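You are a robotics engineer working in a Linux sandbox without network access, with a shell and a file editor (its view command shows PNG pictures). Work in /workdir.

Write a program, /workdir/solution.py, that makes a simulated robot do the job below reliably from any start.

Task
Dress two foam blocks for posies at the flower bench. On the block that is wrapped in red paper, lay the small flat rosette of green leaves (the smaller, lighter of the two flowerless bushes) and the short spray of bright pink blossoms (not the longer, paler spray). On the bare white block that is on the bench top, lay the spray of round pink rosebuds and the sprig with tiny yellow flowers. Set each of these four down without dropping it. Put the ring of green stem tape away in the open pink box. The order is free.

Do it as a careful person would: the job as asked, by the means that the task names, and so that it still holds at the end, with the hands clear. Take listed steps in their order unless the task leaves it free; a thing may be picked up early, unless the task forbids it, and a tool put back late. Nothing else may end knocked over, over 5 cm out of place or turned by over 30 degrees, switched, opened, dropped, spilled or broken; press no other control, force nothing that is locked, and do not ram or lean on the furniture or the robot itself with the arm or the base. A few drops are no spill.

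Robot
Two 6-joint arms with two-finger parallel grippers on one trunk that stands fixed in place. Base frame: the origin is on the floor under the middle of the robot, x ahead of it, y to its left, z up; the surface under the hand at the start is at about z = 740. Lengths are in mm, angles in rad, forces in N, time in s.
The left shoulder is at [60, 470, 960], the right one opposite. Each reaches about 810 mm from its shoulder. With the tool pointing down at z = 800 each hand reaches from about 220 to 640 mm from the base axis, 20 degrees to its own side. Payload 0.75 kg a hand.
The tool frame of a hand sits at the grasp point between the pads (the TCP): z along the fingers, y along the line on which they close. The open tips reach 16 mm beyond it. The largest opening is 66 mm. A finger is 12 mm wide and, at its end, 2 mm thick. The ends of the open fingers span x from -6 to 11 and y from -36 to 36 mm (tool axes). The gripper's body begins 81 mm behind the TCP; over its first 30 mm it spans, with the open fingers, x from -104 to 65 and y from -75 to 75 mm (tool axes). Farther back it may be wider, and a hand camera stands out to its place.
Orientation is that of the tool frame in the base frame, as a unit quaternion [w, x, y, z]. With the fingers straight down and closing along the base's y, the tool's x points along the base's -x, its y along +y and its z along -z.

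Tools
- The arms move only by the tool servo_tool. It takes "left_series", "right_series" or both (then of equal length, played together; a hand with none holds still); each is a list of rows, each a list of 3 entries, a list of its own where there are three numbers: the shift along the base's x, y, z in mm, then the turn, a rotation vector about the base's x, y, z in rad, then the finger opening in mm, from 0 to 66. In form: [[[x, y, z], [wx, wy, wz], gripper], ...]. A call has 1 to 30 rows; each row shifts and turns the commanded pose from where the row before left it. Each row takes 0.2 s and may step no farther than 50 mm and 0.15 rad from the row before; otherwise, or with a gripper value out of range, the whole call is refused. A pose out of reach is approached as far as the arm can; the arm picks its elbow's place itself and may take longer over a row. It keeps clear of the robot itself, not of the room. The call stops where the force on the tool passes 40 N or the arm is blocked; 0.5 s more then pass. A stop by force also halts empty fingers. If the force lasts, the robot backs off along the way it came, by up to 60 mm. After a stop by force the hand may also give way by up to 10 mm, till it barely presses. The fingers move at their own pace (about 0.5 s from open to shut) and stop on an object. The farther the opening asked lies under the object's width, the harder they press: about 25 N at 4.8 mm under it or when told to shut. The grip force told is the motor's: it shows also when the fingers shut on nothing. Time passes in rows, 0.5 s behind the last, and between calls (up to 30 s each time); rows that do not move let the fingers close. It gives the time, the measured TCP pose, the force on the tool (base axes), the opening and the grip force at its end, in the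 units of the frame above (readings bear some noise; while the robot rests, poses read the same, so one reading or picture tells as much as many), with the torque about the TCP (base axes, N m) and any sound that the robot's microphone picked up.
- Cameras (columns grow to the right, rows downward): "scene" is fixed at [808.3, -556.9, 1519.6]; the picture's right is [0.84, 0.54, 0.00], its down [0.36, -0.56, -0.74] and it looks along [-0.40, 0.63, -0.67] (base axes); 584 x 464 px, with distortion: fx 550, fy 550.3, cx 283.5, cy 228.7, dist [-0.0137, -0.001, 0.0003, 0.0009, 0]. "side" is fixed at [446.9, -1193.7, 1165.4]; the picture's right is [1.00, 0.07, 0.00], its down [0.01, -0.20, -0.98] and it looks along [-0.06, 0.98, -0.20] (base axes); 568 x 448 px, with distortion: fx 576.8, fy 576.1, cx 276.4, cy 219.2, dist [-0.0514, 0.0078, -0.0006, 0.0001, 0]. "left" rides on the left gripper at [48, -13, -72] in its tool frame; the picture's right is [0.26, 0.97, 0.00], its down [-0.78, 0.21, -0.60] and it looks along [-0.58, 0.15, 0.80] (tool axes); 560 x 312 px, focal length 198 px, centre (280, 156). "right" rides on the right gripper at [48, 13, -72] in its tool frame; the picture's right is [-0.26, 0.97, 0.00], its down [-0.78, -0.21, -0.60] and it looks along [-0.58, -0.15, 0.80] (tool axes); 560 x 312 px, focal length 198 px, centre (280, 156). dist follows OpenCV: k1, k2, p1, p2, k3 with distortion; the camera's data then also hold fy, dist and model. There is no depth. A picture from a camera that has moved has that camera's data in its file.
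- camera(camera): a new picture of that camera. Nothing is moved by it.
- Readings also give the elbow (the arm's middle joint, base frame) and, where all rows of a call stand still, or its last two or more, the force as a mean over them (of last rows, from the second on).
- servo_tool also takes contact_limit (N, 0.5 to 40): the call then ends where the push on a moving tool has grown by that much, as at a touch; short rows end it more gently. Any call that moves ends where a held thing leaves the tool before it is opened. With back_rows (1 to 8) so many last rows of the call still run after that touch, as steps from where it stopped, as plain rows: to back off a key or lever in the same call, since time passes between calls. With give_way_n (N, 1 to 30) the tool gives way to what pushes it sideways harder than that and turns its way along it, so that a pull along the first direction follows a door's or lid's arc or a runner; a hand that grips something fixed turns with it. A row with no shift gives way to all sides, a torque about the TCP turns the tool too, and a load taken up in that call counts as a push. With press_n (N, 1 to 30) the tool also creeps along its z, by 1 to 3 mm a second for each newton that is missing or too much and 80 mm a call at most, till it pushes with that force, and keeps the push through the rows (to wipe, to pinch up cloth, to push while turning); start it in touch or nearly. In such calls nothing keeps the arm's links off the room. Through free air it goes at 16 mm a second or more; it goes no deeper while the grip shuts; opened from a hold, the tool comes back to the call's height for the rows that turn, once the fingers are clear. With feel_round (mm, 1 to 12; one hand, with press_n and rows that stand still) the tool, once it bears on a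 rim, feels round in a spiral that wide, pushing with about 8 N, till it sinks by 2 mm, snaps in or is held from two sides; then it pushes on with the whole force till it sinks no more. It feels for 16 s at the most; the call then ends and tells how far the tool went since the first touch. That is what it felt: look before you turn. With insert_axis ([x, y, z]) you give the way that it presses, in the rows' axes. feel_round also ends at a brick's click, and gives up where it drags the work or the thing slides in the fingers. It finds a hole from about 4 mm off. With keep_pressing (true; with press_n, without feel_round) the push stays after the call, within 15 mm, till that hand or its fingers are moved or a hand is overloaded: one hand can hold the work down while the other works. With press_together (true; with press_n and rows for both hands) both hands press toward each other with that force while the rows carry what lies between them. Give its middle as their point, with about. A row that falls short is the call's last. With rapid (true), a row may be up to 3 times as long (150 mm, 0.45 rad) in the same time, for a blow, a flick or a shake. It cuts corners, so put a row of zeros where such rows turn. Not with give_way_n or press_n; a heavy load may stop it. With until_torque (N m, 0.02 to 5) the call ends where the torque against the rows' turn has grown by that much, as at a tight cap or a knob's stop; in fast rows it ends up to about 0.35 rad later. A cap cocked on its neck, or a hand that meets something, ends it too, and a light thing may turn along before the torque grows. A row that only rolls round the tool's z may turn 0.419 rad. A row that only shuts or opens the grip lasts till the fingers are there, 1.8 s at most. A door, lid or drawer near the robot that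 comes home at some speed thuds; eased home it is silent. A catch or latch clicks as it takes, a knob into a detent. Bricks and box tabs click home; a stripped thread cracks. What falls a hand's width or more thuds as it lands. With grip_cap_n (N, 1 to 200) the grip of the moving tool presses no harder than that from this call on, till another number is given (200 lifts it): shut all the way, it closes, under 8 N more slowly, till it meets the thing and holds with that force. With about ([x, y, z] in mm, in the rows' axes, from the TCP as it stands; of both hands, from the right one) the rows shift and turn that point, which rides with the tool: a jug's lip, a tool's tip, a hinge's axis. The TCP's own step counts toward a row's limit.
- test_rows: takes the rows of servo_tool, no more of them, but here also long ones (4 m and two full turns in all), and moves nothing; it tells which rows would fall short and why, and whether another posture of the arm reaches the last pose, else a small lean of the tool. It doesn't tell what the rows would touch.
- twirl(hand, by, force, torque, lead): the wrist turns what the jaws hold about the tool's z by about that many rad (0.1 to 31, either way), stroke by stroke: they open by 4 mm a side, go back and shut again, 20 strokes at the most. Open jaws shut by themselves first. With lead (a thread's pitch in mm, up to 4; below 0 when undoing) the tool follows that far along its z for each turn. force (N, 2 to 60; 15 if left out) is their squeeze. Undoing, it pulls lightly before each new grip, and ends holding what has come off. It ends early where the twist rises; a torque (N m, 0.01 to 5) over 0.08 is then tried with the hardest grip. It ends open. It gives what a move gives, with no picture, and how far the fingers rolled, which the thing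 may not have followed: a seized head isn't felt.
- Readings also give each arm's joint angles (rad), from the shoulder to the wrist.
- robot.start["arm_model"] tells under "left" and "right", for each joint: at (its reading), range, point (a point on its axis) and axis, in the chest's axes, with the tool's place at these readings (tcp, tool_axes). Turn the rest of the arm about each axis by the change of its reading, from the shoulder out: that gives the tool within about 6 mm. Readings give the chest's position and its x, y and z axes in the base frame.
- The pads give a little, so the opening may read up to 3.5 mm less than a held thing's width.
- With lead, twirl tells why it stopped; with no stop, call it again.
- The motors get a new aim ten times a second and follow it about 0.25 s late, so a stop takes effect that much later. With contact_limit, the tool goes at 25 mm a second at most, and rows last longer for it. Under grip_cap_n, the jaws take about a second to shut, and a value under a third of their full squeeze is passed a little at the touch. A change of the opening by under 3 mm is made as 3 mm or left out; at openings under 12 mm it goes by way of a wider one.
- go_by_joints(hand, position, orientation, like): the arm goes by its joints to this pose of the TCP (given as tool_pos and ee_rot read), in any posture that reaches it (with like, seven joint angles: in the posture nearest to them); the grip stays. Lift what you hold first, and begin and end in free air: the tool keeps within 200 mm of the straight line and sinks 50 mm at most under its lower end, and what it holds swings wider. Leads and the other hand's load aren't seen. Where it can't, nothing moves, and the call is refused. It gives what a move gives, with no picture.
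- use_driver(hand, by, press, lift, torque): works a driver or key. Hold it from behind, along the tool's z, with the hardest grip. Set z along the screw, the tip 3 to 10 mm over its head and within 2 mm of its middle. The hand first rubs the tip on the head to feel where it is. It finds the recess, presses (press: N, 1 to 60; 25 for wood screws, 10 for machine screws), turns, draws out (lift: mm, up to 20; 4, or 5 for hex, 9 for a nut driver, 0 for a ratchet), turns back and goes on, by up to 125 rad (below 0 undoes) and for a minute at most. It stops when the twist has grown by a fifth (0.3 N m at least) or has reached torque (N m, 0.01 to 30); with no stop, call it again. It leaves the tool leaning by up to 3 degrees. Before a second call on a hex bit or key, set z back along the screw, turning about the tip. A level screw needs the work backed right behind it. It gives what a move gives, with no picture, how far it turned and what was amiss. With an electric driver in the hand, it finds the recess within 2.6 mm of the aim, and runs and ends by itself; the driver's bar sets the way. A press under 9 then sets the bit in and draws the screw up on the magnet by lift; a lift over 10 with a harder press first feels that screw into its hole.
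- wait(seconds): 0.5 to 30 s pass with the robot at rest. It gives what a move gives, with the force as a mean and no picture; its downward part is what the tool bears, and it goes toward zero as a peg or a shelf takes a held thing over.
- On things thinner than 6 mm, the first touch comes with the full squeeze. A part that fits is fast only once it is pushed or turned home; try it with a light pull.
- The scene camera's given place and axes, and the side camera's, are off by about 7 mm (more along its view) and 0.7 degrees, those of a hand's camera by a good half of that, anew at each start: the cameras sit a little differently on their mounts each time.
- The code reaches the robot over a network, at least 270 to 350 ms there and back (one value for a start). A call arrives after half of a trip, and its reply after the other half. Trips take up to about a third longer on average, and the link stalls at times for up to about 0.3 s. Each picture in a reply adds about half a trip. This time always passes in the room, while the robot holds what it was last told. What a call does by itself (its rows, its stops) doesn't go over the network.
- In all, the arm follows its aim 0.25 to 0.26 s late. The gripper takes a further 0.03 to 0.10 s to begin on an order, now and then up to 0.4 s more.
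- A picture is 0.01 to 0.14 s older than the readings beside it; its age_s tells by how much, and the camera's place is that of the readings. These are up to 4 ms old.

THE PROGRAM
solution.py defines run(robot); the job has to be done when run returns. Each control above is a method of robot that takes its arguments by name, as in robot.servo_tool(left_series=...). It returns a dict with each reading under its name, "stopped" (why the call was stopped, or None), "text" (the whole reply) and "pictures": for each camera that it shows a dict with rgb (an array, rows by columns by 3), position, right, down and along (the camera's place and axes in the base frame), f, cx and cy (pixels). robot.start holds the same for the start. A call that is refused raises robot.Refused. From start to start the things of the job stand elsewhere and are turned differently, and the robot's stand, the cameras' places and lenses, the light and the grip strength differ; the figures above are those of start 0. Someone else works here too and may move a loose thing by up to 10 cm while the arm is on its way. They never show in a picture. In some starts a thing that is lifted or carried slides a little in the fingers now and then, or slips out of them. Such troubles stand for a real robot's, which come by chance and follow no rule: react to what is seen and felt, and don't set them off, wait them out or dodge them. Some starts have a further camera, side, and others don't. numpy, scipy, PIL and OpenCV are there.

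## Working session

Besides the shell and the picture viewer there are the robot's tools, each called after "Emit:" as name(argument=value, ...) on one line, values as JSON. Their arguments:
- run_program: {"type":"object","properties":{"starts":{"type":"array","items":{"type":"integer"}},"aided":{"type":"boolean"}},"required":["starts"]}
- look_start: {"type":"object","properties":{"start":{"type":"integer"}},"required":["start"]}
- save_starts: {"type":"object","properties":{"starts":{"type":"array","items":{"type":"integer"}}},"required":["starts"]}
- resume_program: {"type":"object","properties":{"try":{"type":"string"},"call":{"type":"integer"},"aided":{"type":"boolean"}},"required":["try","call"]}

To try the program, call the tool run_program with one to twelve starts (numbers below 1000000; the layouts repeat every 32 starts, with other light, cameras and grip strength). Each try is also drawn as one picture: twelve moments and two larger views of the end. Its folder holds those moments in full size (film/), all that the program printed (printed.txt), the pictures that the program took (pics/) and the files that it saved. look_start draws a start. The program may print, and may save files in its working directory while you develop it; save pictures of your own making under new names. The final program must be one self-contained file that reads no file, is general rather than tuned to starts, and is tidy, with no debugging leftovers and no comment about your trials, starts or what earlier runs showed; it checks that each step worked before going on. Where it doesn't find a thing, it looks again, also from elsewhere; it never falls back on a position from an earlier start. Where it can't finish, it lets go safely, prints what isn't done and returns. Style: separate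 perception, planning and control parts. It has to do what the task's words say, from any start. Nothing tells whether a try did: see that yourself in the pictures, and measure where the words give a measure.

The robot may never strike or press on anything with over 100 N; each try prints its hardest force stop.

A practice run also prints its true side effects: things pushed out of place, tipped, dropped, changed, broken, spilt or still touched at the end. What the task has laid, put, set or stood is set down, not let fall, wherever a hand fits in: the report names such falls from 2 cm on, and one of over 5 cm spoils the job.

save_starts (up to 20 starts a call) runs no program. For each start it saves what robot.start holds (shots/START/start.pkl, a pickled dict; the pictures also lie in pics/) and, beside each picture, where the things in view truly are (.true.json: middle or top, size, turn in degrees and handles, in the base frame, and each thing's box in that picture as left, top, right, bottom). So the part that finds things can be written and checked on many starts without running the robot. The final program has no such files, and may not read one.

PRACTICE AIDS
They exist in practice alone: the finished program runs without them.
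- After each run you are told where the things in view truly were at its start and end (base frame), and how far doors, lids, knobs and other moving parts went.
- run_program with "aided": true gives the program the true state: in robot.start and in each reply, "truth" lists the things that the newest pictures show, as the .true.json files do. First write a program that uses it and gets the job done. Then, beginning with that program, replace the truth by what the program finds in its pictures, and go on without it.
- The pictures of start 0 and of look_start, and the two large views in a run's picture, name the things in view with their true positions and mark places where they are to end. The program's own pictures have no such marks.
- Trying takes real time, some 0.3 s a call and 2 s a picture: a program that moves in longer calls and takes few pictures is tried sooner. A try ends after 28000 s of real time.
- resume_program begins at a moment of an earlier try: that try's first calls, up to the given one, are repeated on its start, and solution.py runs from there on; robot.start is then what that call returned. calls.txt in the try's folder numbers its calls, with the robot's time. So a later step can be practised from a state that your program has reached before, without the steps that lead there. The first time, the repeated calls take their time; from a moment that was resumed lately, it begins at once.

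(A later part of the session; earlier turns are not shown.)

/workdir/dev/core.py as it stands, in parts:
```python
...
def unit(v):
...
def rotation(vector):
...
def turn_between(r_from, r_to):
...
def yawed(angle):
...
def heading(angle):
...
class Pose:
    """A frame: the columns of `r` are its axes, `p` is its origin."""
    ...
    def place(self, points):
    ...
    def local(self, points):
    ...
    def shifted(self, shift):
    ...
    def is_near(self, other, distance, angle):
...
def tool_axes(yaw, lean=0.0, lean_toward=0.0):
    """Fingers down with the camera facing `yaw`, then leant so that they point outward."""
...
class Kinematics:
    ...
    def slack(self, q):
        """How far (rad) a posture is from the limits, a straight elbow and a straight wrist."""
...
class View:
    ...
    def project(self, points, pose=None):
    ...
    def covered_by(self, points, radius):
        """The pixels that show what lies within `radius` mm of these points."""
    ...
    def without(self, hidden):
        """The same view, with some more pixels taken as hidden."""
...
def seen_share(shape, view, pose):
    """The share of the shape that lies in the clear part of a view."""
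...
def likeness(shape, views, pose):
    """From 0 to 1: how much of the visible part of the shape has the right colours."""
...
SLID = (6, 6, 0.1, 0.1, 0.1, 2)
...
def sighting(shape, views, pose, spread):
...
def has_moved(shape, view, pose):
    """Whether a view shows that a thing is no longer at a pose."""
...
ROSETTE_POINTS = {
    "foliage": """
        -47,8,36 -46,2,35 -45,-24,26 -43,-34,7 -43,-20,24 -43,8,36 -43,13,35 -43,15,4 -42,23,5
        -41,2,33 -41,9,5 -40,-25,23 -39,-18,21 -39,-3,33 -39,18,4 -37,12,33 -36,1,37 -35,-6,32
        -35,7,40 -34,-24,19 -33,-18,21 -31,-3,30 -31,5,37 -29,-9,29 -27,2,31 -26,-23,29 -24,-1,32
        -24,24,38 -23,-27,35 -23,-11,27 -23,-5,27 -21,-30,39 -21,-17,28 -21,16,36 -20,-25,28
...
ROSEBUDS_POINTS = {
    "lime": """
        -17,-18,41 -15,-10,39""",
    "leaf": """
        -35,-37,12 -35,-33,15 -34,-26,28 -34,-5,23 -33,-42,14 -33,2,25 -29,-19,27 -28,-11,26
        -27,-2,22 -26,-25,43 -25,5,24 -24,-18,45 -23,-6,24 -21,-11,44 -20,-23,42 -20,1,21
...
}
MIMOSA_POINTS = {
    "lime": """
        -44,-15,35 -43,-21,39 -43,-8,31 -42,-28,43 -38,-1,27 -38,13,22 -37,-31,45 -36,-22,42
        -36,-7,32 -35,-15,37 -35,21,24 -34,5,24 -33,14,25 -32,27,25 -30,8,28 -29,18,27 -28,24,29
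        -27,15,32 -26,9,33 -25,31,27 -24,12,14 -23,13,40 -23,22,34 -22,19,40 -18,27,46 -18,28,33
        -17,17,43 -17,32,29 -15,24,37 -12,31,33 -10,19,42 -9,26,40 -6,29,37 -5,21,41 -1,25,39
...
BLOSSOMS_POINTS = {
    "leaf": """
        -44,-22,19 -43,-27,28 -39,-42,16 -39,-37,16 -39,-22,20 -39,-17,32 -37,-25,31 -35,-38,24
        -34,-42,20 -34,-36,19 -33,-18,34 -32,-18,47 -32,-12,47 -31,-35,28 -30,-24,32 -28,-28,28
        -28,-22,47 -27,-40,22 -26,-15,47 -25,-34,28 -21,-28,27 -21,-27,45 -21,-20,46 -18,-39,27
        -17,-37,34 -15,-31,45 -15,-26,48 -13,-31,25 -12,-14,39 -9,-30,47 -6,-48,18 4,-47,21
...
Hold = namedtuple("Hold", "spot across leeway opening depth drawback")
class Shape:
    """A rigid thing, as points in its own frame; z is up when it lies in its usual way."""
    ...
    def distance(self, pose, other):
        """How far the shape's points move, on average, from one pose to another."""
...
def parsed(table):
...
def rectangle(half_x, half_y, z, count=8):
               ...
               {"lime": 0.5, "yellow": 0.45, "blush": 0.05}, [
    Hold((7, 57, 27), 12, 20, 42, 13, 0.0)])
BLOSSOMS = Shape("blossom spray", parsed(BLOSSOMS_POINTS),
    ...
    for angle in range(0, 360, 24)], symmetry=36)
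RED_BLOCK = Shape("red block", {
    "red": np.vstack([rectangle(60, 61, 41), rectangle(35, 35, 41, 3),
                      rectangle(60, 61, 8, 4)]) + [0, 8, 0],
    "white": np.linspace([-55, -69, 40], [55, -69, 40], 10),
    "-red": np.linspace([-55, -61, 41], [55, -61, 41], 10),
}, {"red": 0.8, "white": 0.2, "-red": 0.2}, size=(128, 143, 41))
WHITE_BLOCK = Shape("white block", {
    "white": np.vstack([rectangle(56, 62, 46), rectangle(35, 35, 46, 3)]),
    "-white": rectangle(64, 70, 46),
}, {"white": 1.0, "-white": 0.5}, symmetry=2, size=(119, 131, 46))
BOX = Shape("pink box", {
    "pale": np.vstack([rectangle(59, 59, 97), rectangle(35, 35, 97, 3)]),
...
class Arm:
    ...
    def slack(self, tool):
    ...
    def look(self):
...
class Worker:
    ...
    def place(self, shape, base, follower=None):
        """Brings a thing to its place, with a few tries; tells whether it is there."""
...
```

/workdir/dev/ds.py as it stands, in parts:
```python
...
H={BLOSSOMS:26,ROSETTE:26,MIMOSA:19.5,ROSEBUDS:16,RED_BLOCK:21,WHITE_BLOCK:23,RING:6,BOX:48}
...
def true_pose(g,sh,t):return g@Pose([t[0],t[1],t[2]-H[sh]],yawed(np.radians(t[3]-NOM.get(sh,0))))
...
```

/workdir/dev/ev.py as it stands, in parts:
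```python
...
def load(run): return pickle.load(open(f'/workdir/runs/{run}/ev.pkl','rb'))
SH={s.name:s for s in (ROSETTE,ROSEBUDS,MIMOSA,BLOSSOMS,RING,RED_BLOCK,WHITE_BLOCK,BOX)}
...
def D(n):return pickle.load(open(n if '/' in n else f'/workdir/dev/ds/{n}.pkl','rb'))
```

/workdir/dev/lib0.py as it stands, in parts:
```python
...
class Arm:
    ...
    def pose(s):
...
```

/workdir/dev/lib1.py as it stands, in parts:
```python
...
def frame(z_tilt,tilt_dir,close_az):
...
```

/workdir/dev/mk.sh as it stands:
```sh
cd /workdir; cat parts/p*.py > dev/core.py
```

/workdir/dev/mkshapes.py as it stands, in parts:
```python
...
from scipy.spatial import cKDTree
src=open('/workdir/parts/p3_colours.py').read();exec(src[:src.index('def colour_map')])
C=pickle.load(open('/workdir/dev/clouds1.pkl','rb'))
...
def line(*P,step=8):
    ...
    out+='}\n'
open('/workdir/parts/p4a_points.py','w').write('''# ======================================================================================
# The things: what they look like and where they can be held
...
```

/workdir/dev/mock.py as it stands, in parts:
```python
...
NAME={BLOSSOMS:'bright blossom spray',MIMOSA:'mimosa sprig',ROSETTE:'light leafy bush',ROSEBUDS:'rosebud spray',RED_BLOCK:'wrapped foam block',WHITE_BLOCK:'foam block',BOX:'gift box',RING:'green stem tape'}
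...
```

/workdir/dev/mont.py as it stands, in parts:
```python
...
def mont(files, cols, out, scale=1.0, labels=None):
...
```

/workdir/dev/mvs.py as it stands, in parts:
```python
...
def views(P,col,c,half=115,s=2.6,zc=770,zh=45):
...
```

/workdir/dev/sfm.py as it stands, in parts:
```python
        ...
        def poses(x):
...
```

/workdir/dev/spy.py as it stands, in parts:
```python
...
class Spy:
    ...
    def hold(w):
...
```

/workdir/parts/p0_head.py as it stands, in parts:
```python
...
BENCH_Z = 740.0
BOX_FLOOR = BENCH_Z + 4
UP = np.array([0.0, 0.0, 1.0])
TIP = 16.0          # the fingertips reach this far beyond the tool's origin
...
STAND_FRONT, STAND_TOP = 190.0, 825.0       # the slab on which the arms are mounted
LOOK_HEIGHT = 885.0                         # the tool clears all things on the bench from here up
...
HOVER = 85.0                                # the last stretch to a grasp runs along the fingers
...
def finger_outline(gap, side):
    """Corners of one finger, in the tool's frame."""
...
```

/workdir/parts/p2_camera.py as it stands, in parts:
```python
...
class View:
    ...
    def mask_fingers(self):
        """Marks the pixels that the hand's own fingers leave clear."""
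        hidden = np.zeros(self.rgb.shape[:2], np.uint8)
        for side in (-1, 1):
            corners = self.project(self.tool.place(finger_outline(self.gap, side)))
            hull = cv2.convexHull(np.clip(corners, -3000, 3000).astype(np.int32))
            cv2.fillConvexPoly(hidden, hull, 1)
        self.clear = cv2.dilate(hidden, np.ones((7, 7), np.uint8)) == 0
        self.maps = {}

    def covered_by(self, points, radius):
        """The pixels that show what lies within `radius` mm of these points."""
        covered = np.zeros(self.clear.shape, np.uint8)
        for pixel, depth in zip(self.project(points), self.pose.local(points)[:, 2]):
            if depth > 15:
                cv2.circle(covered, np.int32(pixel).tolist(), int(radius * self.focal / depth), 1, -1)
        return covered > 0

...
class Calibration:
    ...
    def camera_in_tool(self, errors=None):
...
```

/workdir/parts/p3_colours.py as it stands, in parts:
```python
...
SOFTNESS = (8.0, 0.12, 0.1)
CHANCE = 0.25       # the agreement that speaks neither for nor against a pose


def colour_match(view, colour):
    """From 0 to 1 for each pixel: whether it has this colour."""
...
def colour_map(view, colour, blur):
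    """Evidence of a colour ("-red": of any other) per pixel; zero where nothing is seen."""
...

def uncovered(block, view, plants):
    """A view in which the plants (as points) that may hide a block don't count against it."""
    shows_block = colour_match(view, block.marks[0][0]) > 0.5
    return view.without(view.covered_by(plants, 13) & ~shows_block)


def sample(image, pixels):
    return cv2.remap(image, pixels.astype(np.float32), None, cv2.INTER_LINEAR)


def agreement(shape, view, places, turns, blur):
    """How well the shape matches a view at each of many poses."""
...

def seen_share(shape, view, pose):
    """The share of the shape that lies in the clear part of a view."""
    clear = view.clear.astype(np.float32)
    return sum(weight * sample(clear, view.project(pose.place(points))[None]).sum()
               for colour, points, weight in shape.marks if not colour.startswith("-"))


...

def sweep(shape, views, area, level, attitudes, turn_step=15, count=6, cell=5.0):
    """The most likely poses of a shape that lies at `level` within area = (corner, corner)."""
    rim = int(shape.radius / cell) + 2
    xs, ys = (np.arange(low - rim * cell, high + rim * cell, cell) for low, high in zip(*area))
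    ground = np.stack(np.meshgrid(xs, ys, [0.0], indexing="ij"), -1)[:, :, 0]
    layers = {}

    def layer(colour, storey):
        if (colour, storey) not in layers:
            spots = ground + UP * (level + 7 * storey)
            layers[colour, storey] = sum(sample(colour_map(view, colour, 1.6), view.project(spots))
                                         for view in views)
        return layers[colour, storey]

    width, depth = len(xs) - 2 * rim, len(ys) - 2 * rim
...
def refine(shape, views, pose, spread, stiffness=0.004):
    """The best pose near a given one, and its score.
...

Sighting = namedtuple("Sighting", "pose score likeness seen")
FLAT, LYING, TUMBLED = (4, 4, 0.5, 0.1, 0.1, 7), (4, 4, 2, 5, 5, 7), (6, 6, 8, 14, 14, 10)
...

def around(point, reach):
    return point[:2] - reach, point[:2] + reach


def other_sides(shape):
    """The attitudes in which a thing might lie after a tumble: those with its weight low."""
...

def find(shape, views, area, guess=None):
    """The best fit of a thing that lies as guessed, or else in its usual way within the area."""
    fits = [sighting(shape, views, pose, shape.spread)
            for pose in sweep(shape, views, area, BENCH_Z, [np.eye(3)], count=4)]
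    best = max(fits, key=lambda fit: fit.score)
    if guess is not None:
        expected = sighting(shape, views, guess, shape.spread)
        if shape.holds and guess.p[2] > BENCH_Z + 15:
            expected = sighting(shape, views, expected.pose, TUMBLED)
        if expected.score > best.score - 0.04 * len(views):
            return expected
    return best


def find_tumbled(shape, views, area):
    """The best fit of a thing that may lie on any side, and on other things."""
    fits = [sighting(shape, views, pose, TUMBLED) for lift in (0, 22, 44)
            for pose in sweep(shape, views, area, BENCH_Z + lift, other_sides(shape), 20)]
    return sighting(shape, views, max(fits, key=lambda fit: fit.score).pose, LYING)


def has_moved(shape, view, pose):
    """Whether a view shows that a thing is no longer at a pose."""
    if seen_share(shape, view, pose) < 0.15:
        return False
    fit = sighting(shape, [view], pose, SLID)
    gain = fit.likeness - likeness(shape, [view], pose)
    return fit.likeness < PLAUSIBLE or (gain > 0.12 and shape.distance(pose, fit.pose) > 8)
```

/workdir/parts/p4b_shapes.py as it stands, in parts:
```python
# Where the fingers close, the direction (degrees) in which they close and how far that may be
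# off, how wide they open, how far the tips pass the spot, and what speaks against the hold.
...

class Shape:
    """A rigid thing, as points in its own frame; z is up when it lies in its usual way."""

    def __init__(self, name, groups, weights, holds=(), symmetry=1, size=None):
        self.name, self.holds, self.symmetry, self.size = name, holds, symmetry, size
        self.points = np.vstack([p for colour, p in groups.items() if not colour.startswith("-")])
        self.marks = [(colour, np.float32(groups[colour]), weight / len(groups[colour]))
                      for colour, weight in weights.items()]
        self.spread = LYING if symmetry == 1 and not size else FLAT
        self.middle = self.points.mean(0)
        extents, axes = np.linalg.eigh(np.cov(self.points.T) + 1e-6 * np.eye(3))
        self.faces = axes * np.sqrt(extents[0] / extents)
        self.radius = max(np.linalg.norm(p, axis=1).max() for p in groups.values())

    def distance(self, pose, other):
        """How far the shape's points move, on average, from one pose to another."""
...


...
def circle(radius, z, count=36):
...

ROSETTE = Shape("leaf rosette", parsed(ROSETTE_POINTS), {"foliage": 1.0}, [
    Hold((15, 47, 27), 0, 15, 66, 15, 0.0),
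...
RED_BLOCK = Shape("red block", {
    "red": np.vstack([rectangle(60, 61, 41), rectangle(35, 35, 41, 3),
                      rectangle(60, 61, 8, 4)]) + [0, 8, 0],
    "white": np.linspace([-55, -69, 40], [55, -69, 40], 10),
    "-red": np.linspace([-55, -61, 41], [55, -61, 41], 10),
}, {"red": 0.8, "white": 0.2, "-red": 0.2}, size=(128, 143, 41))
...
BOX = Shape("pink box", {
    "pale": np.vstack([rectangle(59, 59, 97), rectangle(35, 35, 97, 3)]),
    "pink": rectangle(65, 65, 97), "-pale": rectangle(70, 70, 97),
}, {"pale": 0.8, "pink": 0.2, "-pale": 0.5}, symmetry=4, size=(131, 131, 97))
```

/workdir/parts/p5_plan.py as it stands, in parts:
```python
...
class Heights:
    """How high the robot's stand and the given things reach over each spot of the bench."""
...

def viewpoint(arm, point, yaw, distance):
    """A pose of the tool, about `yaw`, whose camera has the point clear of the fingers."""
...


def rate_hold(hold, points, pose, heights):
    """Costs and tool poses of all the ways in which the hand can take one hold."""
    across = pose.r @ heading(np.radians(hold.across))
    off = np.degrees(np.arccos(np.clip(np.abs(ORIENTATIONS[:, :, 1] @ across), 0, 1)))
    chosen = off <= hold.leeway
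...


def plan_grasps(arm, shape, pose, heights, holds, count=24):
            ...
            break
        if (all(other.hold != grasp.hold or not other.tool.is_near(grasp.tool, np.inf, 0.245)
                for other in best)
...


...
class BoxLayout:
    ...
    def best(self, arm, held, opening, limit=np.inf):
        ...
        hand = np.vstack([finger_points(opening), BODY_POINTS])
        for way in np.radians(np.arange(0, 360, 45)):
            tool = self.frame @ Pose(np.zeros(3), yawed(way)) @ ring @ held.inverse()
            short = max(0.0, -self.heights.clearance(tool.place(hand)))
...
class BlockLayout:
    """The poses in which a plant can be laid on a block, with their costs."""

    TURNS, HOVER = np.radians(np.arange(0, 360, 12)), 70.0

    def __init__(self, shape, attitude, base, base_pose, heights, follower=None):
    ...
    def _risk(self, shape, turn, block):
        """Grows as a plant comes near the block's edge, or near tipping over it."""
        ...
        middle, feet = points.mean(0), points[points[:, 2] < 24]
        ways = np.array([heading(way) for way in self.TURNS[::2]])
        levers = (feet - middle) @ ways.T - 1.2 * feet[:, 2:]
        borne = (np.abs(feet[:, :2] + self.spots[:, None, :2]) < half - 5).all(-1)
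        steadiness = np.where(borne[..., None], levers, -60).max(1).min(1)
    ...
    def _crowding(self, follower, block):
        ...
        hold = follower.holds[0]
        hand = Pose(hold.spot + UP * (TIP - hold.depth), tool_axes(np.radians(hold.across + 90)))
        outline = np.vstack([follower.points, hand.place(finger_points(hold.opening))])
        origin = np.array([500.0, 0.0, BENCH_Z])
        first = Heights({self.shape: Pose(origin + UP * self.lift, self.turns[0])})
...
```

View /workdir/view/m0.png

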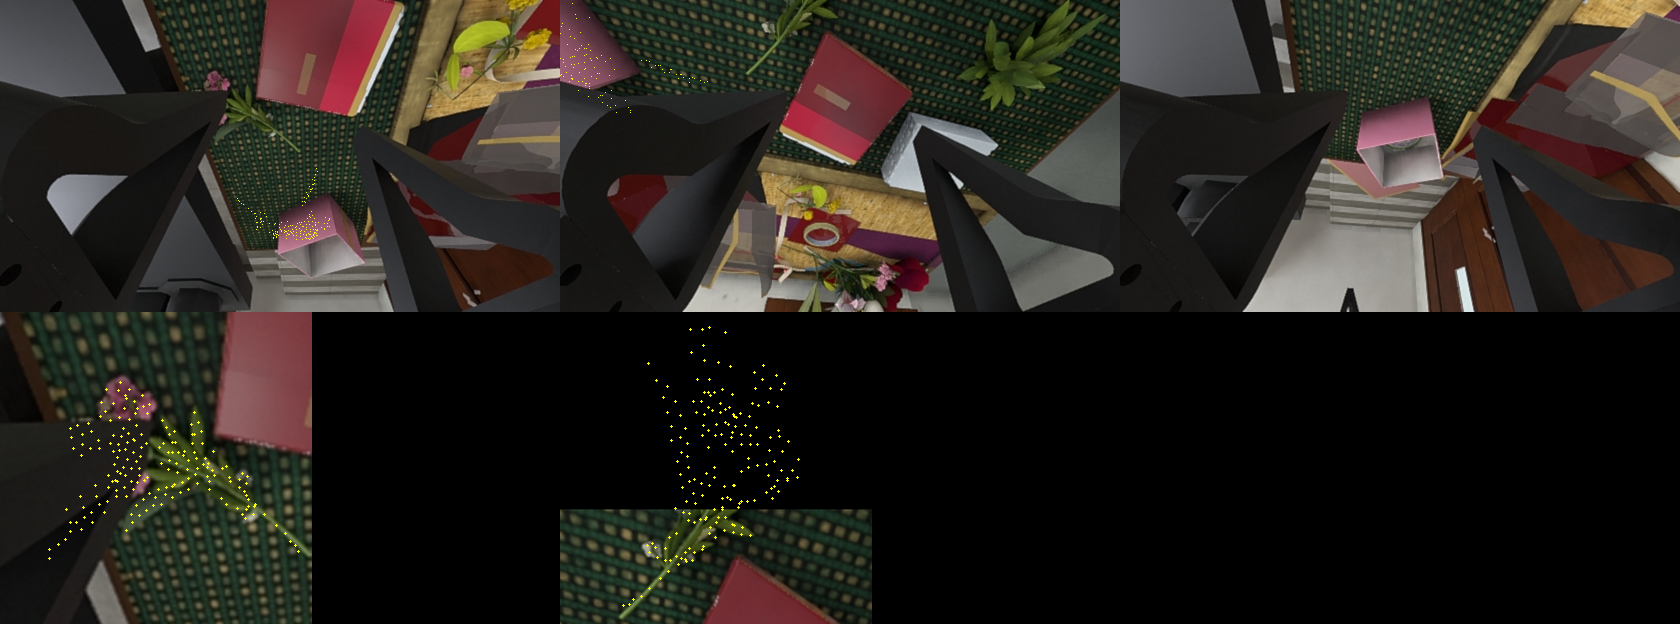

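```bash
cd /workdir; cat > dev/e1.py <<'E'
import sys,glob; sys.path.insert(0,'/workdir/dev')
from ds import *
TILT={ROSETTE:2,BLOSSOMS:9,MIMOSA:23,ROSEBUDS:25}
PLS=(ROSETTE,BLOSSOMS,MIMOSA,ROSEBUDS)
for name in sys.argv[1].split(','):
    R=[]
    for f in sorted(glob.glob(f'/workdir/dev/ds/01[35]*_i_{name}.pkl')):
        d=D(f);sh=SH[d['name']];t=d['truth'][NAME[sh]]
        if abs(t[4]-TILT[sh])>(11 if sh is MIMOSA and t[2]<790 else 2):continue
        tp=true_pose(d['gauge'],sh,t);V=d['views']
        cov=np.vstack([true_pose(d['gauge'],o,d['truth'][NAME[o]]).place(o.points) for o in PLS if o is not sh and NAME[o] in d['truth']])
        V=[v.without(v.covered_by(cov,6)) for v in V]
        f=sighting(sh,V,sighting(sh,V,tp,TUMBLED).pose,TUMBLED);f=sighting(sh,V,f.pose,LYING)
        e=tp.local(f.pose.place([0,0,H[sh]]))-[0,0,H[sh]]
        R.append([t[2]>790,*e,*np.degrees(turn_between(np.eye(3),tp.r.T@f.pose.r)),f.likeness,f.seen,f.pose.place(sh.points)[:,2].min()-(740 if t[2]<790 else 781 if sh in PLS[:2] else 786)])
    R=np.array(R)
    for b in(0,1):
        r=R[R[:,0]==b][:,1:]
        print(name,'block' if b else 'bench',len(r),'med',np.median(r,0).round(2).tolist(),'\n    sd',r.std(0).round(1).tolist(),'Lmin',np.sort(r[:,6])[:3].round(2))
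E
OMP_NUM_THREADS=1 python3 dev/e1.py yellow,blossom,rosebud,leaf
```

```text
yellow bench 15 med [0.29, -0.71, 0.34, -4.1, -2.02, 0.11, 0.91, 2.0, 1.54] 
    sd [0.8, 1.7, 3.0, 1.8, 12.9, 1.8, 0.1, 0.1, 8.1] Lmin [0.44 0.85 0.9 ]
yellow block 13 med [3.98, -1.83, -0.99, 6.34, -2.82, -0.18, 0.88, 2.0, -4.47] 
    sd [2.1, 2.4, 1.1, 1.0, 1.8, 0.8, 0.0, 0.4, 1.7] Lmin [0.76 0.79 0.82]
blossom bench 18 med [-0.21, -0.52, -0.29, 0.96, -0.7, 0.37, 0.83, 2.0, 1.46] 
    sd [1.1, 0.7, 2.8, 0.4, 1.8, 0.4, 0.0, 0.0, 2.7] Lmin [0.75 0.8  0.81]
blossom block 7 med [0.94, -5.8, -2.64, 1.83, -0.16, 0.33, 0.8, 2.0, -1.0] 
    sd [1.4, 1.8, 2.0, 1.0, 1.6, 0.5, 0.0, 0.0, 2.2] Lmin [0.73 0.76 0.8 ]
rosebud bench 11 med [0.97, -2.07, 0.08, 0.51, -0.04, -0.06, 0.88, 2.0, 2.58] 
    sd [4.1, 2.7, 1.5, 4.3, 2.1, 1.0, 0.2, 0.8, 4.9] Lmin [0.25 0.25 0.83]
rosebud block 8 med [1.17, -2.7, -2.95, -2.06, 1.93, -0.54, 0.82, 1.98, -6.16] 
    sd [1.8, 1.3, 1.6, 0.7, 1.3, 0.4, 0.0, 0.0, 2.9] Lmin [0.75 0.75 0.8 ]
leaf bench 17 med [1.73, 0.33, 4.84, 0.77, 1.27, 0.01, 0.98, 2.0, 6.85] 
    sd [2.1, 2.0, 3.2, 0.9, 1.4, 0.6, 0.0, 0.2, 3.0] Lmin [0.96 0.97 0.97]
leaf block 10 med [1.57, -2.32, -0.43, -0.3, 0.29, -0.17, 0.98, 1.99, 1.57] 
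    sd [1.4, 1.5, 2.7, 1.0, 1.4, 0.5, 0.0, 0.1, 2.6] Lmin [0.95 0.96 0.97]
```

```bash
cd /workdir; cp -r parts dev/parts_v016; python3 - <<'E'
import sys,re,textwrap; sys.path.insert(0,'dev')
from core import *
R=rotation(np.radians([6.3,-2.5,0]))
G=parsed(MIMOSA_POINTS);allp=np.vstack(list(G.values()))@R.T
print(np.sort(allp[:,2])[:8].round(1),allp.mean(0))
shift=np.array([0,0,0.])
shift[2]=1.5-np.sort(allp[:,2])[0]
c=np.array([0,0,19.5]);print('centre',R@c,shift)
shift[:2]=-(R@c)[:2]+[4,-1]
txt='MIMOSA_POINTS = {\n'
for k,p in G.items():
    q=np.rint(p@R.T+shift).astype(int);q=q[np.lexsort(q.T[::-1])]
    txt+=f'    "{k}": """\n'+textwrap.fill(' '.join(','.join(map(str,r)) for r in q),100,initial_indent=' '*8,subsequent_indent=' '*8,break_on_hyphens=False)+'""",\n'
txt+='}\n'
s=open('parts/p4a_points.py').read()
a=s.index('MIMOSA_POINTS');b=s.index('\n}\n',a)+3
open('parts/p4a_points.py','w').write(s[:a]+txt+s[b:])
print(R@[7,57,27]+shift,R@heading(np.radians(12)))
E
sed -n '/^MIMOSA_POINTS/,/^}/p' parts/p4a_points.py | head -8
```

```text
[1.5 4.5 4.5 5.5 5.8 6.4 7.1 8.3] [-4.76828959  2.01096905 23.56744783]
centre [-0.84886492 -2.1391396  19.36371633] [0.         0.         0.03340356]
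[10.53028199 54.81631062 33.40229343] [0.97671939 0.2043126  0.06538807]
MIMOSA_POINTS = {
    "lime": """
        -41,-18,31 -40,-24,35 -39,-31,38 -39,-10,28 -34,-35,40 -34,-3,25 -34,12,22 -33,-25,38
        -32,-18,34 -32,-9,29 -31,19,25 -30,4,23 -29,12,25 -28,25,26 -26,6,27 -25,16,28 -24,13,32
        -24,22,30 -23,7,33 -21,29,29 -20,10,40 -20,12,14 -20,19,35 -19,16,41 -15,23,48 -15,25,35
        -14,13,44 -13,30,32 -12,21,39 -9,28,36 -7,15,43 -6,23,42 -3,26,40 -2,18,43 2,22,41 15,-27,12
        18,-15,30""",
    "yellow": """
```

```bash
cd /workdir; cat > dev/e9.py <<'E'
import sys,glob,time; sys.path.insert(0,'/workdir/dev')
from ds import *
ims=[];lab=[]
for r,n in(('54',171),('49',158),('52',158),('52',164),('53',156),('55',197),('50',141),('55',113)):
    E=load('016_start'+r);e=[e for e in E if e[0]=='moved' and e[1]==n][0];sh=SH[e[2]];v=e[3][0];p=e[4]
    f=sighting(sh,[v],p,SLID);im=bgr(v);im[~v.clear]=im[~v.clear]//2+[60,0,0]
    for q,c in((p,(0,255,255)),(f.pose,(255,0,255))):
        cv2.polylines(im,[np.int32(v.project(q.place(rectangle(sh.size[0]/2,sh.size[1]/2,sh.size[2],1))))],True,c,1)
    ims.append(im[:200,100:480]);lab.append(r)
mont(ims,4,'/workdir/view/m0.png',labels=lab)
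E
OMP_NUM_THREADS=1 python3 dev/e9.py
```

```text
(no output)
```

View /workdir/view/m0.png

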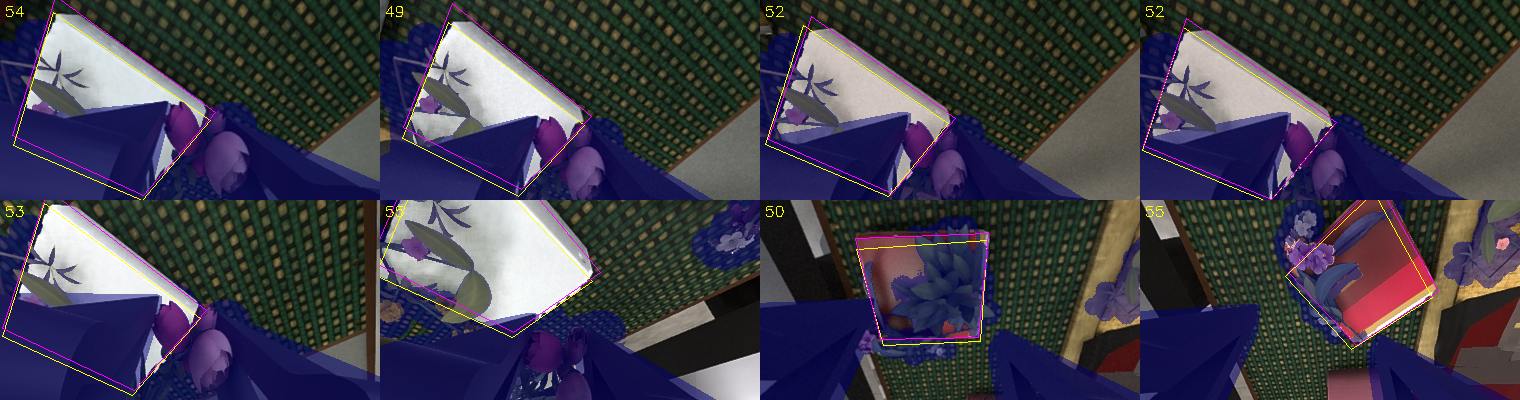

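```bash
cd /workdir; python3 - <<'E'
def edit(p,*pairs):
    s=open(p).read()
    for a,b in pairs:
        if isinstance(a,tuple):
            i=s.index(a[0]);j=s.index(a[1],i) if a[1] else len(s);s=s[:i]+b+s[j:]
        else:
            assert s.count(a)==1,(p,a,s.count(a));s=s.replace(a,b)
    open(p,'w').write(s)
import inspect
open('dev/edit.py','w').write('''def edit(p,*pairs):
    p='/workdir/'+p;s=open(p).read()
    for a,b in pairs:
        if isinstance(a,tuple):
            i=s.index(a[0]);j=s.index(a[1],i) if a[1] else len(s);s=s[:i]+b+s[j:]
        else:
            assert s.count(a)==1,(p,a,s.count(a));s=s.replace(a,b)
    open(p,'w').write(s)
''')
edit('parts/p4b_shapes.py',
(('RED_BLOCK = Shape','BOX = Shape'),'''RED_BLOCK = Shape("red block", {
    "red": np.vstack([rectangle(60, 61, 41), rectangle(35, 35, 41, 3),
                      rectangle(60, 61, 6, 6)]) + [0, 8, 0],
    "white": np.linspace([-55, -69, 40], [55, -69, 40], 10),
    "-red": np.vstack([np.linspace([-55, -61, 41], [55, -61, 41], 10), rectangle(96, 104, 20, 5)]),
}, {"red": 0.8, "white": 0.2, "-red": 0.6}, size=(128, 143, 41))
WHITE_BLOCK = Shape("white block", {
    "white": np.vstack([rectangle(56, 62, 46), rectangle(35, 35, 46, 3), rectangle(56, 62, 8, 6)]),
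    "-white": np.vstack([rectangle(64, 70, 46, 5), rectangle(64, 70, 0, 5)]),
}, {"white": 1.0, "-white": 0.4}, symmetry=2, size=(119, 131, 46))
'''),
('Hold((7, 57, 27), 12, 20, 42, 13, 0.0)','Hold((10, 55, 33), 12, 20, 42, 13, 0.0)'))
E
sh dev/mk.sh; cat > dev/e4.py <<'E'
import sys,glob; sys.path.insert(0,'/workdir/dev')
from ds import *
import core
rng=np.random.default_rng(0)
R={}
for d in sorted(glob.glob('/workdir/runs/016*')):
    for e in load(d.split('/')[-1]):
        if e[0]!='moved' or 'block' not in e[2]:continue
        sh=SH[e[2]];v=e[3][0];tp=e[4];row=[]
        for dist in(0,20,40,80):
            p=tp.shifted(heading(rng.uniform(0,7))*dist);fit=sighting(sh,[v],p,SLID)
            row.append([seen_share(sh,v,p),likeness(sh,[v],p),fit.likeness,sh.distance(p,fit.pose),has_moved(sh,v,p)])
        R.setdefault(e[2]+str(v.gap<60),[]).append(row);v.maps={}
for name,R in R.items():
    R=np.array(R,float)
    for k,dist in enumerate((0,20,40,80)):
        r=R[:,k];ok=r[:,0]>.15
        print(name,dist,len(r),'seen',ok.sum(),'alarm',r[:,-1].sum(),'L0',np.percentile(r[ok,1],[0,10,50,90]).round(2),'L',np.percentile(r[ok,2],[0,10,50,90]).round(2),'d',np.percentile(r[ok,3],[10,50,90,100]).round())
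E
OMP_NUM_THREADS=1 python3 dev/e4.py
```

```text
red blockTrue 0 19 seen 13 alarm 1.0 L0 [0.33 0.69 0.92 0.98] L [0.51 0.89 0.97 0.99] d [2. 3. 8. 9.]
red blockTrue 20 19 seen 12 alarm 8.0 L0 [0.23 0.34 0.62 0.96] L [0.88 0.89 0.95 0.98] d [ 6. 12. 18. 21.]
red blockTrue 40 19 seen 11 alarm 8.0 L0 [0.08 0.11 0.44 0.7 ] L [0.41 0.58 0.78 0.97] d [ 4. 14. 28. 28.]
red blockTrue 80 19 seen 9 alarm 9.0 L0 [-0.04 -0.01  0.12  0.4 ] L [0.13 0.2  0.33 0.66] d [ 9. 15. 22. 27.]
red blockFalse 0 34 seen 34 alarm 2.0 L0 [0.65 0.73 0.86 0.97] L [0.72 0.83 0.94 0.97] d [ 2.  3.  8. 10.]
red blockFalse 20 34 seen 33 alarm 30.0 L0 [0.24 0.27 0.46 0.64] L [0.65 0.81 0.93 0.97] d [ 8. 18. 21. 22.]
red blockFalse 40 34 seen 33 alarm 31.0 L0 [0.05 0.11 0.25 0.4 ] L [0.34 0.36 0.62 0.95] d [ 8. 18. 39. 41.]
red blockFalse 80 34 seen 32 alarm 32.0 L0 [-0.32 -0.07  0.12  0.36] L [-0.09  0.07  0.27  0.5 ] d [ 4. 11. 17. 23.]
white blockTrue 0 22 seen 22 alarm 0.0 L0 [0.67 0.75 0.79 0.84] L [0.78 0.79 0.81 0.88] d [2. 3. 5. 5.]
white blockTrue 20 22 seen 22 alarm 18.0 L0 [0.34 0.39 0.54 0.7 ] L [0.76 0.78 0.82 0.89] d [ 9. 17. 19. 23.]
white blockTrue 40 22 seen 20 alarm 18.0 L0 [0.14 0.19 0.38 0.55] L [0.44 0.46 0.65 0.84] d [ 8. 15. 25. 34.]
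white blockTrue 80 22 seen 16 alarm 15.0 L0 [0.11 0.13 0.28 0.45] L [0.19 0.2  0.41 0.65] d [ 3.  7. 16. 17.]
white blockFalse 0 32 seen 32 alarm 0.0 L0 [0.72 0.76 0.82 0.87] L [0.78 0.81 0.84 0.89] d [1. 3. 4. 4.]
white blockFalse 20 32 seen 32 alarm 31.0 L0 [0.31 0.41 0.51 0.59] L [0.53 0.78 0.84 0.89] d [13. 19. 20. 22.]
white blockFalse 40 32 seen 32 alarm 29.0 L0 [0.11 0.18 0.36 0.48] L [0.38 0.48 0.66 0.79] d [ 9. 18. 30. 37.]
white blockFalse 80 32 seen 32 alarm 32.0 L0 [0.04 0.1  0.17 0.27] L [0.13 0.22 0.31 0.4 ] d [ 4. 11. 20. 24.]
```

```bash
cd /workdir; cat > /tmp/ed.py <<'E'
import sys; sys.path.insert(0,'/workdir/dev')
from edit import edit
edit('parts/p2_camera.py',
('''        hidden = np.zeros(self.rgb.shape[:2], np.uint8)
        for side in (-1, 1):
            corners = self.project(self.tool.place(finger_outline(self.gap, side)))
            hull = cv2.convexHull(np.clip(corners, -3000, 3000).astype(np.int32))
            cv2.fillConvexPoly(hidden, hull, 1)
        self.clear = cv2.dilate(hidden, np.ones((7, 7), np.uint8)) == 0
        self.maps = {}
''','''        left, right = (self.outline_of(self.tool.place(finger_outline(self.gap, side)))
                       for side in (-1, 1))
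        self.clear, self.maps = ~(left | right), {}

    def outline_of(self, corners):
        """The pixels that show a convex body, with a margin."""
        inside = np.zeros(self.rgb.shape[:2], np.uint8)
        if self.pose.local(corners)[:, 2].max() > 0:
            hull = cv2.convexHull(np.clip(self.project(corners), -3000, 3000).astype(np.int32))
            cv2.fillConvexPoly(inside, hull, 1)
        return cv2.dilate(inside, np.ones((7, 7), np.uint8)) > 0
'''),
('''                cv2.circle(covered, np.int32(pixel).tolist(), int(radius * self.focal / depth), 1, -1)
''','''                size = int(radius * self.focal / depth)
                cv2.circle(covered, np.int32(pixel).tolist(), size, 1, -1)
'''))
edit('parts/p3_colours.py',
(('def uncovered(','def sample('),''),
('''CHANCE = 0.25       # the agreement that speaks neither for nor against a pose
''','''CHANCE = 0.25       # the agreement that speaks neither for nor against a pose
DOUBT = 0.5         # counts against what is seen in few views, as so many more views of chance
'''),
('''            spots = ground + UP * (level + 7 * storey)
            layers[colour, storey] = sum(sample(colour_map(view, colour, 1.6), view.project(spots))
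                                         for view in views)
        return layers[colour, storey]
''','''            evidence, seen = 0.0, DOUBT
            for view in views:
                pixels = view.project(ground + UP * (level + 7 * storey))
                evidence = evidence + sample(colour_map(view, colour, 1.6), pixels)
                seen = seen + sample(np.float32(view.clear), pixels)
            layers[colour, storey] = evidence / seen
        return layers[colour, storey]
'''),
(('Sighting = namedtuple','def around('),'''Sighting = namedtuple("Sighting", "pose merit likeness seen")
FLAT, LYING, TUMBLED = (4, 4, 0.5, 0.1, 0.1, 7), (4, 4, 2, 5, 5, 7), (6, 6, 8, 14, 14, 10)
SLID = (6, 6, 0.1, 0.1, 0.1, 2)
PLAUSIBLE = 0.5


def sighting(shape, views, pose, spread):
    pose, score = refine(shape, views, pose, spread)
    seen = seen_share(shape, views, pose)
    return Sighting(pose, score / (seen + DOUBT), likeness(shape, views, pose), seen)


def best_of(fits):
    return max(fits, key=lambda fit: fit.merit)


'''),
(('def seen_share(','def sweep('),'''def seen_share(shape, views, pose):
    """The share of the shape that lies in the clear part of a view, summed over the views."""
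    return sum(weight * sample(np.float32(view.clear), view.project(pose.place(points))[None]).sum()
               for colour, points, weight in shape.marks if not colour.startswith("-")
               for view in views)


def likeness(shape, views, pose):
    """From 0 to 1: how much of the visible part of the shape has the right colours."""
    total = sum(agreement(shape, view, pose.p[None], pose.r[None], 0.7)[0] for view in views)
    return total / max(seen_share(shape, views, pose), 0.15) + CHANCE


'''),
(('def find(shape',None),'''def find(shape, views, area, guess=None):
    """The best fit of a thing that lies as guessed, or else in its usual way within the area."""
    raised = shape.spread is LYING and guess is not None and guess.p[2] > BENCH_Z + 15
    best = best_of(sighting(shape, views, pose, shape.spread)
                   for level in ((BENCH_Z, BLOCK_TOP) if raised else (BENCH_Z,))
                   for pose in sweep(shape, views, area, level, [np.eye(3)], count=4))
    if guess is not None:
        expected = sighting(shape, views, guess, shape.spread)
        if expected.merit > best.merit - 0.03:
            best = expected
    if shape.spread is LYING:
        leaning = sighting(shape, views, sighting(shape, views, best.pose, TUMBLED).pose, LYING)
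        if leaning.merit > best.merit + 0.02:
            best = leaning
    return best


def find_tumbled(shape, views, area):
    """Fits of a thing that may lie on any side, and on other things."""
    fits = [sighting(shape, views, pose, TUMBLED) for lift in (0, 22, 44)
            for pose in sweep(shape, views, area, BENCH_Z + lift, other_sides(shape), 20)]
    fits.sort(key=lambda fit: -fit.merit)
    return [sighting(shape, views, fit.pose, LYING) for fit in fits[:4]]


def has_moved(shape, views, pose):
    """Whether the views show that a thing is no longer at a pose."""
    if seen_share(shape, views, pose) < 0.15:
        return False
    before, fit = likeness(shape, views, pose), sighting(shape, views, pose, SLID)
    if shape.distance(pose, fit.pose) < 9:
        return fit.likeness < PLAUSIBLE
    return before < PLAUSIBLE + 0.1 or fit.likeness > before + 0.12


'''))
edit('parts/p0_head.py',('BOX_FLOOR = BENCH_Z + 4\n','BOX_FLOOR, BLOCK_TOP = BENCH_Z + 4, BENCH_Z + 43\n'))
edit('parts/p4b_shapes.py',
(('# Where the fingers close','class Shape'),'''# Where the fingers close, the direction in which they close and how far (degrees) that may be
# off, how wide they open, how far the tips pass the spot, and what speaks against the hold.
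Hold = namedtuple("Hold", "spot across leeway opening depth drawback")


'''),
('''    """A rigid thing, as points in its own frame; z is up when it lies in its usual way."""

    def __init__(self, name, groups, weights, holds=(), symmetry=1, size=None):
        self.name, self.holds, self.symmetry, self.size = name, holds, symmetry, size
''','''    """A rigid thing, as points in its own frame; z is up when it lies in its usual way.

    A fit with a likeness above `certain` needs no second look.
    """

    def __init__(self, name, groups, weights, certain, holds=(), symmetry=1, size=None):
        self.name, self.certain, self.holds = name, certain, holds
        self.symmetry, self.size = symmetry, size
'''),
(('ROSETTE = Shape','RED_BLOCK = Shape'),'''def way(degrees):
    return heading(np.radians(degrees))


ROSETTE = Shape("leaf rosette", parsed(ROSETTE_POINTS), {"foliage": 1.0}, 0.93, [
    Hold((15, 47, 27), way(0), 15, 66, 15, 0.0),
    Hold((0, -8, 42), way(20), 15, 36, 14, 1.0)])
ROSEBUDS = Shape("rosebud spray", parsed(ROSEBUDS_POINTS),
                 {"leaf": 0.4, "lime": 0.15, "rose": 0.3, "blush": 0.15}, 0.74, [
    Hold((-48, -51, 20), way(160), 15, 66, 16, 0.0),
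    Hold((4, 24, 12), way(139), 15, 50, 10, 0.5)])
MIMOSA = Shape("yellow sprig", parsed(MIMOSA_POINTS),
               {"lime": 0.5, "yellow": 0.45, "blush": 0.05}, 0.76, [
    Hold((10, 55, 33), way(12), 20, 42, 13, 0.0)])
BLOSSOMS = Shape("blossom spray", parsed(BLOSSOMS_POINTS),
                 {"pink": 0.45, "leaf": 0.28, "sage": 0.17, "cream": 0.1}, 0.73, [
    Hold((-47, 8, 50), way(84), 12, 42, 13, 0.0)])
PLANTS = (BLOSSOMS, ROSETTE, MIMOSA, ROSEBUDS)
RING = Shape("tape ring", {
    "tape": circle(43.5, 12), "card": circle(38.5, 12), "plain": circle(43.5, 0, 18),
    "-tape": np.vstack([circle(28, 12, 18), circle(56, 12, 18)]),
}, {"tape": 0.7, "card": 0.3, "-tape": 0.4}, 0.55, [
    Hold(way(angle) * 41.5 + UP * 7, way(angle), 5, 28, 4, 0.0)
    for angle in range(0, 360, 24)], symmetry=36)
'''),
('"-red": 0.6}, size','"-red": 0.6}, 0.7, size'),
('"-white": 0.4}, symmetry','"-white": 0.4}, 0.7, symmetry'),
('"-pale": 0.5}, symmetry=4, size=(131, 131, 97))\n','''"-pale": 0.5}, 0.65, symmetry=4, size=(131, 131, 97))


def singled_out(shape, view, poses):
    """A view in which the other things count neither for nor against this one."""
    plants = [poses[plant].place(plant.points) for plant in PLANTS
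              if plant in poses and plant is not shape]
    hidden = np.zeros_like(view.clear)
    if plants and shape.size:
        shows_it = colour_match(view, shape.marks[0][0]) > 0.5
        hidden = view.covered_by(np.vstack(plants), 13) & ~shows_it
    elif plants:
        hidden = view.covered_by(np.vstack(plants), 6)
    if shape in PLANTS and BOX in poses:
        corners = np.vstack([rectangle(80, 80, z, 1) for z in (0, 105)])
        hidden |= view.outline_of(poses[BOX].place(corners))
    return view.without(hidden)
'''))
edit('parts/p5_plan.py',
(('def viewpoint(','def rate_hold('),'''def viewpoint(arm, point, yaw, distance, taken):
    """A pose of the tool, about `yaw` and not yet taken, from which the camera shows a point."""
    camera, bearing = arm.calibration.camera_in_tool(), arm.kinematics.bearing(point)
    for off in np.radians([0, -25, 25, -50, 50, -90, 90, -130, 130, 180]):
        for lean in np.radians(np.arange(0, 60, 5)):
            axes = tool_axes(yaw + off, lean, bearing)
            ray = axes @ camera.r @ unit([0, -0.36, 1])
            tool = Pose(point - ray * distance - axes @ camera.p, axes)
            tool.p[2] = max(tool.p[2], LOOK_HEIGHT)
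            if arm.slack(tool) > 0.1 and tool.p[0] > STAND_FRONT + 40:
                if not any(tool.is_near(other, 80, 0.6) for other in taken):
                    return tool
                break
    return None


def improvised_holds(shape, pose):
    """Holds on the upper clumps of a plant, for when it lies so that the usual ones are bad."""
    points, holds = pose.place(shape.points), []
    for point in points[np.argsort(-points[:, 2])]:
        clump = points[np.linalg.norm(points - point, axis=1) < 15]
        spot = pose.local(clump.mean(0))
        if len(clump) < 5 or any(np.linalg.norm(spot - hold.spot) < 16 for hold in holds):
            continue
        spreads, axes = np.linalg.eigh(np.cov(clump[:, :2].T))
        lever = np.linalg.norm((pose.r @ (spot - shape.middle))[:2])
        holds.append(Hold(spot, np.r_[axes[:, 0], 0] @ pose.r, 15 + 40 * spreads[0] / spreads[1],
                          44, 13, 2 + lever / 40 + 6 / len(clump)))
    return holds[:14]


'''),
('    across = pose.r @ heading(np.radians(hold.across))\n','    across = pose.r @ hold.across\n'),
('if (all(other.hold != grasp.hold or not','if (all(other.hold is not grasp.hold or not'),
('''        hand = Pose(hold.spot + UP * (TIP - hold.depth), tool_axes(np.radians(hold.across + 90)))
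''','''        hand = Pose(hold.spot + UP * (TIP - hold.depth),
                    tool_axes(np.arctan2(hold.across[0], -hold.across[1])))
'''),
('< half - 5).all(-1)','< half - self.MARGIN).all(-1)'),
('''    TURNS, HOVER = np.radians(np.arange(0, 360, 12)), 70.0
''','''    TURNS, HOVER, MARGIN = np.radians(np.arange(0, 360, 12)), 70.0, 14.0
'''),
('''        ways = np.array([heading(way) for way in self.TURNS[::2]])
''','''        ways = np.array([heading(angle) for angle in self.TURNS[::2]])
'''),
('''        for way in np.radians(np.arange(0, 360, 45)):
            tool = self.frame @ Pose(np.zeros(3), yawed(way)) @''','''        for angle in np.radians(np.arange(0, 360, 45)):
            tool = self.frame @ Pose(np.zeros(3), yawed(angle)) @'''))
E
python3 /tmp/ed.py; sh dev/mk.sh; cat > dev/e6.py <<'E'
import sys,glob; sys.path.insert(0,'/workdir/dev')
from ds import *
S=1.8
def P(p):return (int(200+p[0]*S),int(200-p[1]*S))
def dr(im,pts,ring=False):
    for p in pts[np.argsort(pts[:,2])]:
        c=cv2.applyColorMap(np.uint8([[min(255,p[2]*4.5)]]),cv2.COLORMAP_TURBO)[0,0].tolist()
        cv2.circle(im,P(p),3,c,1 if ring else -1)
ims=[]
for a,b,blk in((BLOSSOMS,ROSETTE,RED_BLOCK),(MIMOSA,ROSEBUDS,WHITE_BLOCK)):
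  for m in eval(sys.argv[1]):
    BlockLayout.MARGIN=m
    bp=Pose([400,100,740]);W={blk:bp}
    L=BlockLayout(a,np.eye(3),blk,bp,Heights(W),b)
    k,s=np.unravel_index(L.costs.argmin(),L.costs.shape);pa=Pose(L.spots[s],L.turns[k]);W[a]=L.frame@pa
    print(m,a.name,L.spots[s],k*12,L.costs.min().round(2),'risk',L._risk(a,L.turns[k],blk)[s].round(2),end=' ')
    L=BlockLayout(b,np.eye(3),blk,bp,Heights(W))
    k,s=np.unravel_index(L.costs.argmin(),L.costs.shape);pb=Pose(L.spots[s],L.turns[k])
    print(b.name,L.spots[s],k*12,L.costs.min().round(2),'risk',L._risk(b,L.turns[k],blk)[s].round(2))
    im=np.zeros((400,400,3),np.uint8);h=np.array(blk.size)/2
    cv2.rectangle(im,P(-h),P(h),(120,120,120),1)
    dr(im,pa.place(a.points));dr(im,pb.place(b.points),True);ims.append(im)
    for sh,p in((a,pa),(b,pb)):
        cv2.drawMarker(im,P(p.place(sh.middle)),(255,0,255),0,20,2);hd=sh.holds[0];x=hd.across*hd.opening/2
        cv2.line(im,P(p.place(hd.spot-x)),P(p.place(hd.spot+x)),(255,255,255),1)
mont(ims,len(ims)//2,'/workdir/view/m0.png')
E
python3 dev/e6.py '[10,14,18,22]'
```

```text
10 blossom spray [15. 15.  0.] 228 1.4 risk 0.72 leaf rosette [-10. -35.   0.] 36 0.66 risk 0.65
14 blossom spray [  5. -15.   0.] 120 1.86 risk 0.45 leaf rosette [-25.  35.   0.] 108 1.57 risk 1.57
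18 blossom spray [10.  5.  0.] 228 2.32 risk 0.44 leaf rosette [-30. -40.   0.] 276 1.95 risk 1.92
22 blossom spray [ 0. 10.  0.] 300 2.5 risk 0.44 leaf rosette [ 30. -40.   0.] 288 2.5 risk 2.5
10 yellow sprig [20. 25.  0.] 324 2.04 risk 1.24 rosebud spray [-20.   0.   0.] 84 0.8 risk 0.73
14 yellow sprig [20. 25.  0.] 324 2.05 risk 1.24 rosebud spray [-20.   0.   0.] 84 0.82 risk 0.74
18 yellow sprig [15. 20.  0.] 324 2.46 risk 0.99 rosebud spray [-20.  -5.   0.] 84 1.4 risk 1.19
22 yellow sprig [-15.  15.   0.] 12 2.85 risk 0.97 rosebud spray [15.  5.  0.] 24 2.1 risk 0.48
```

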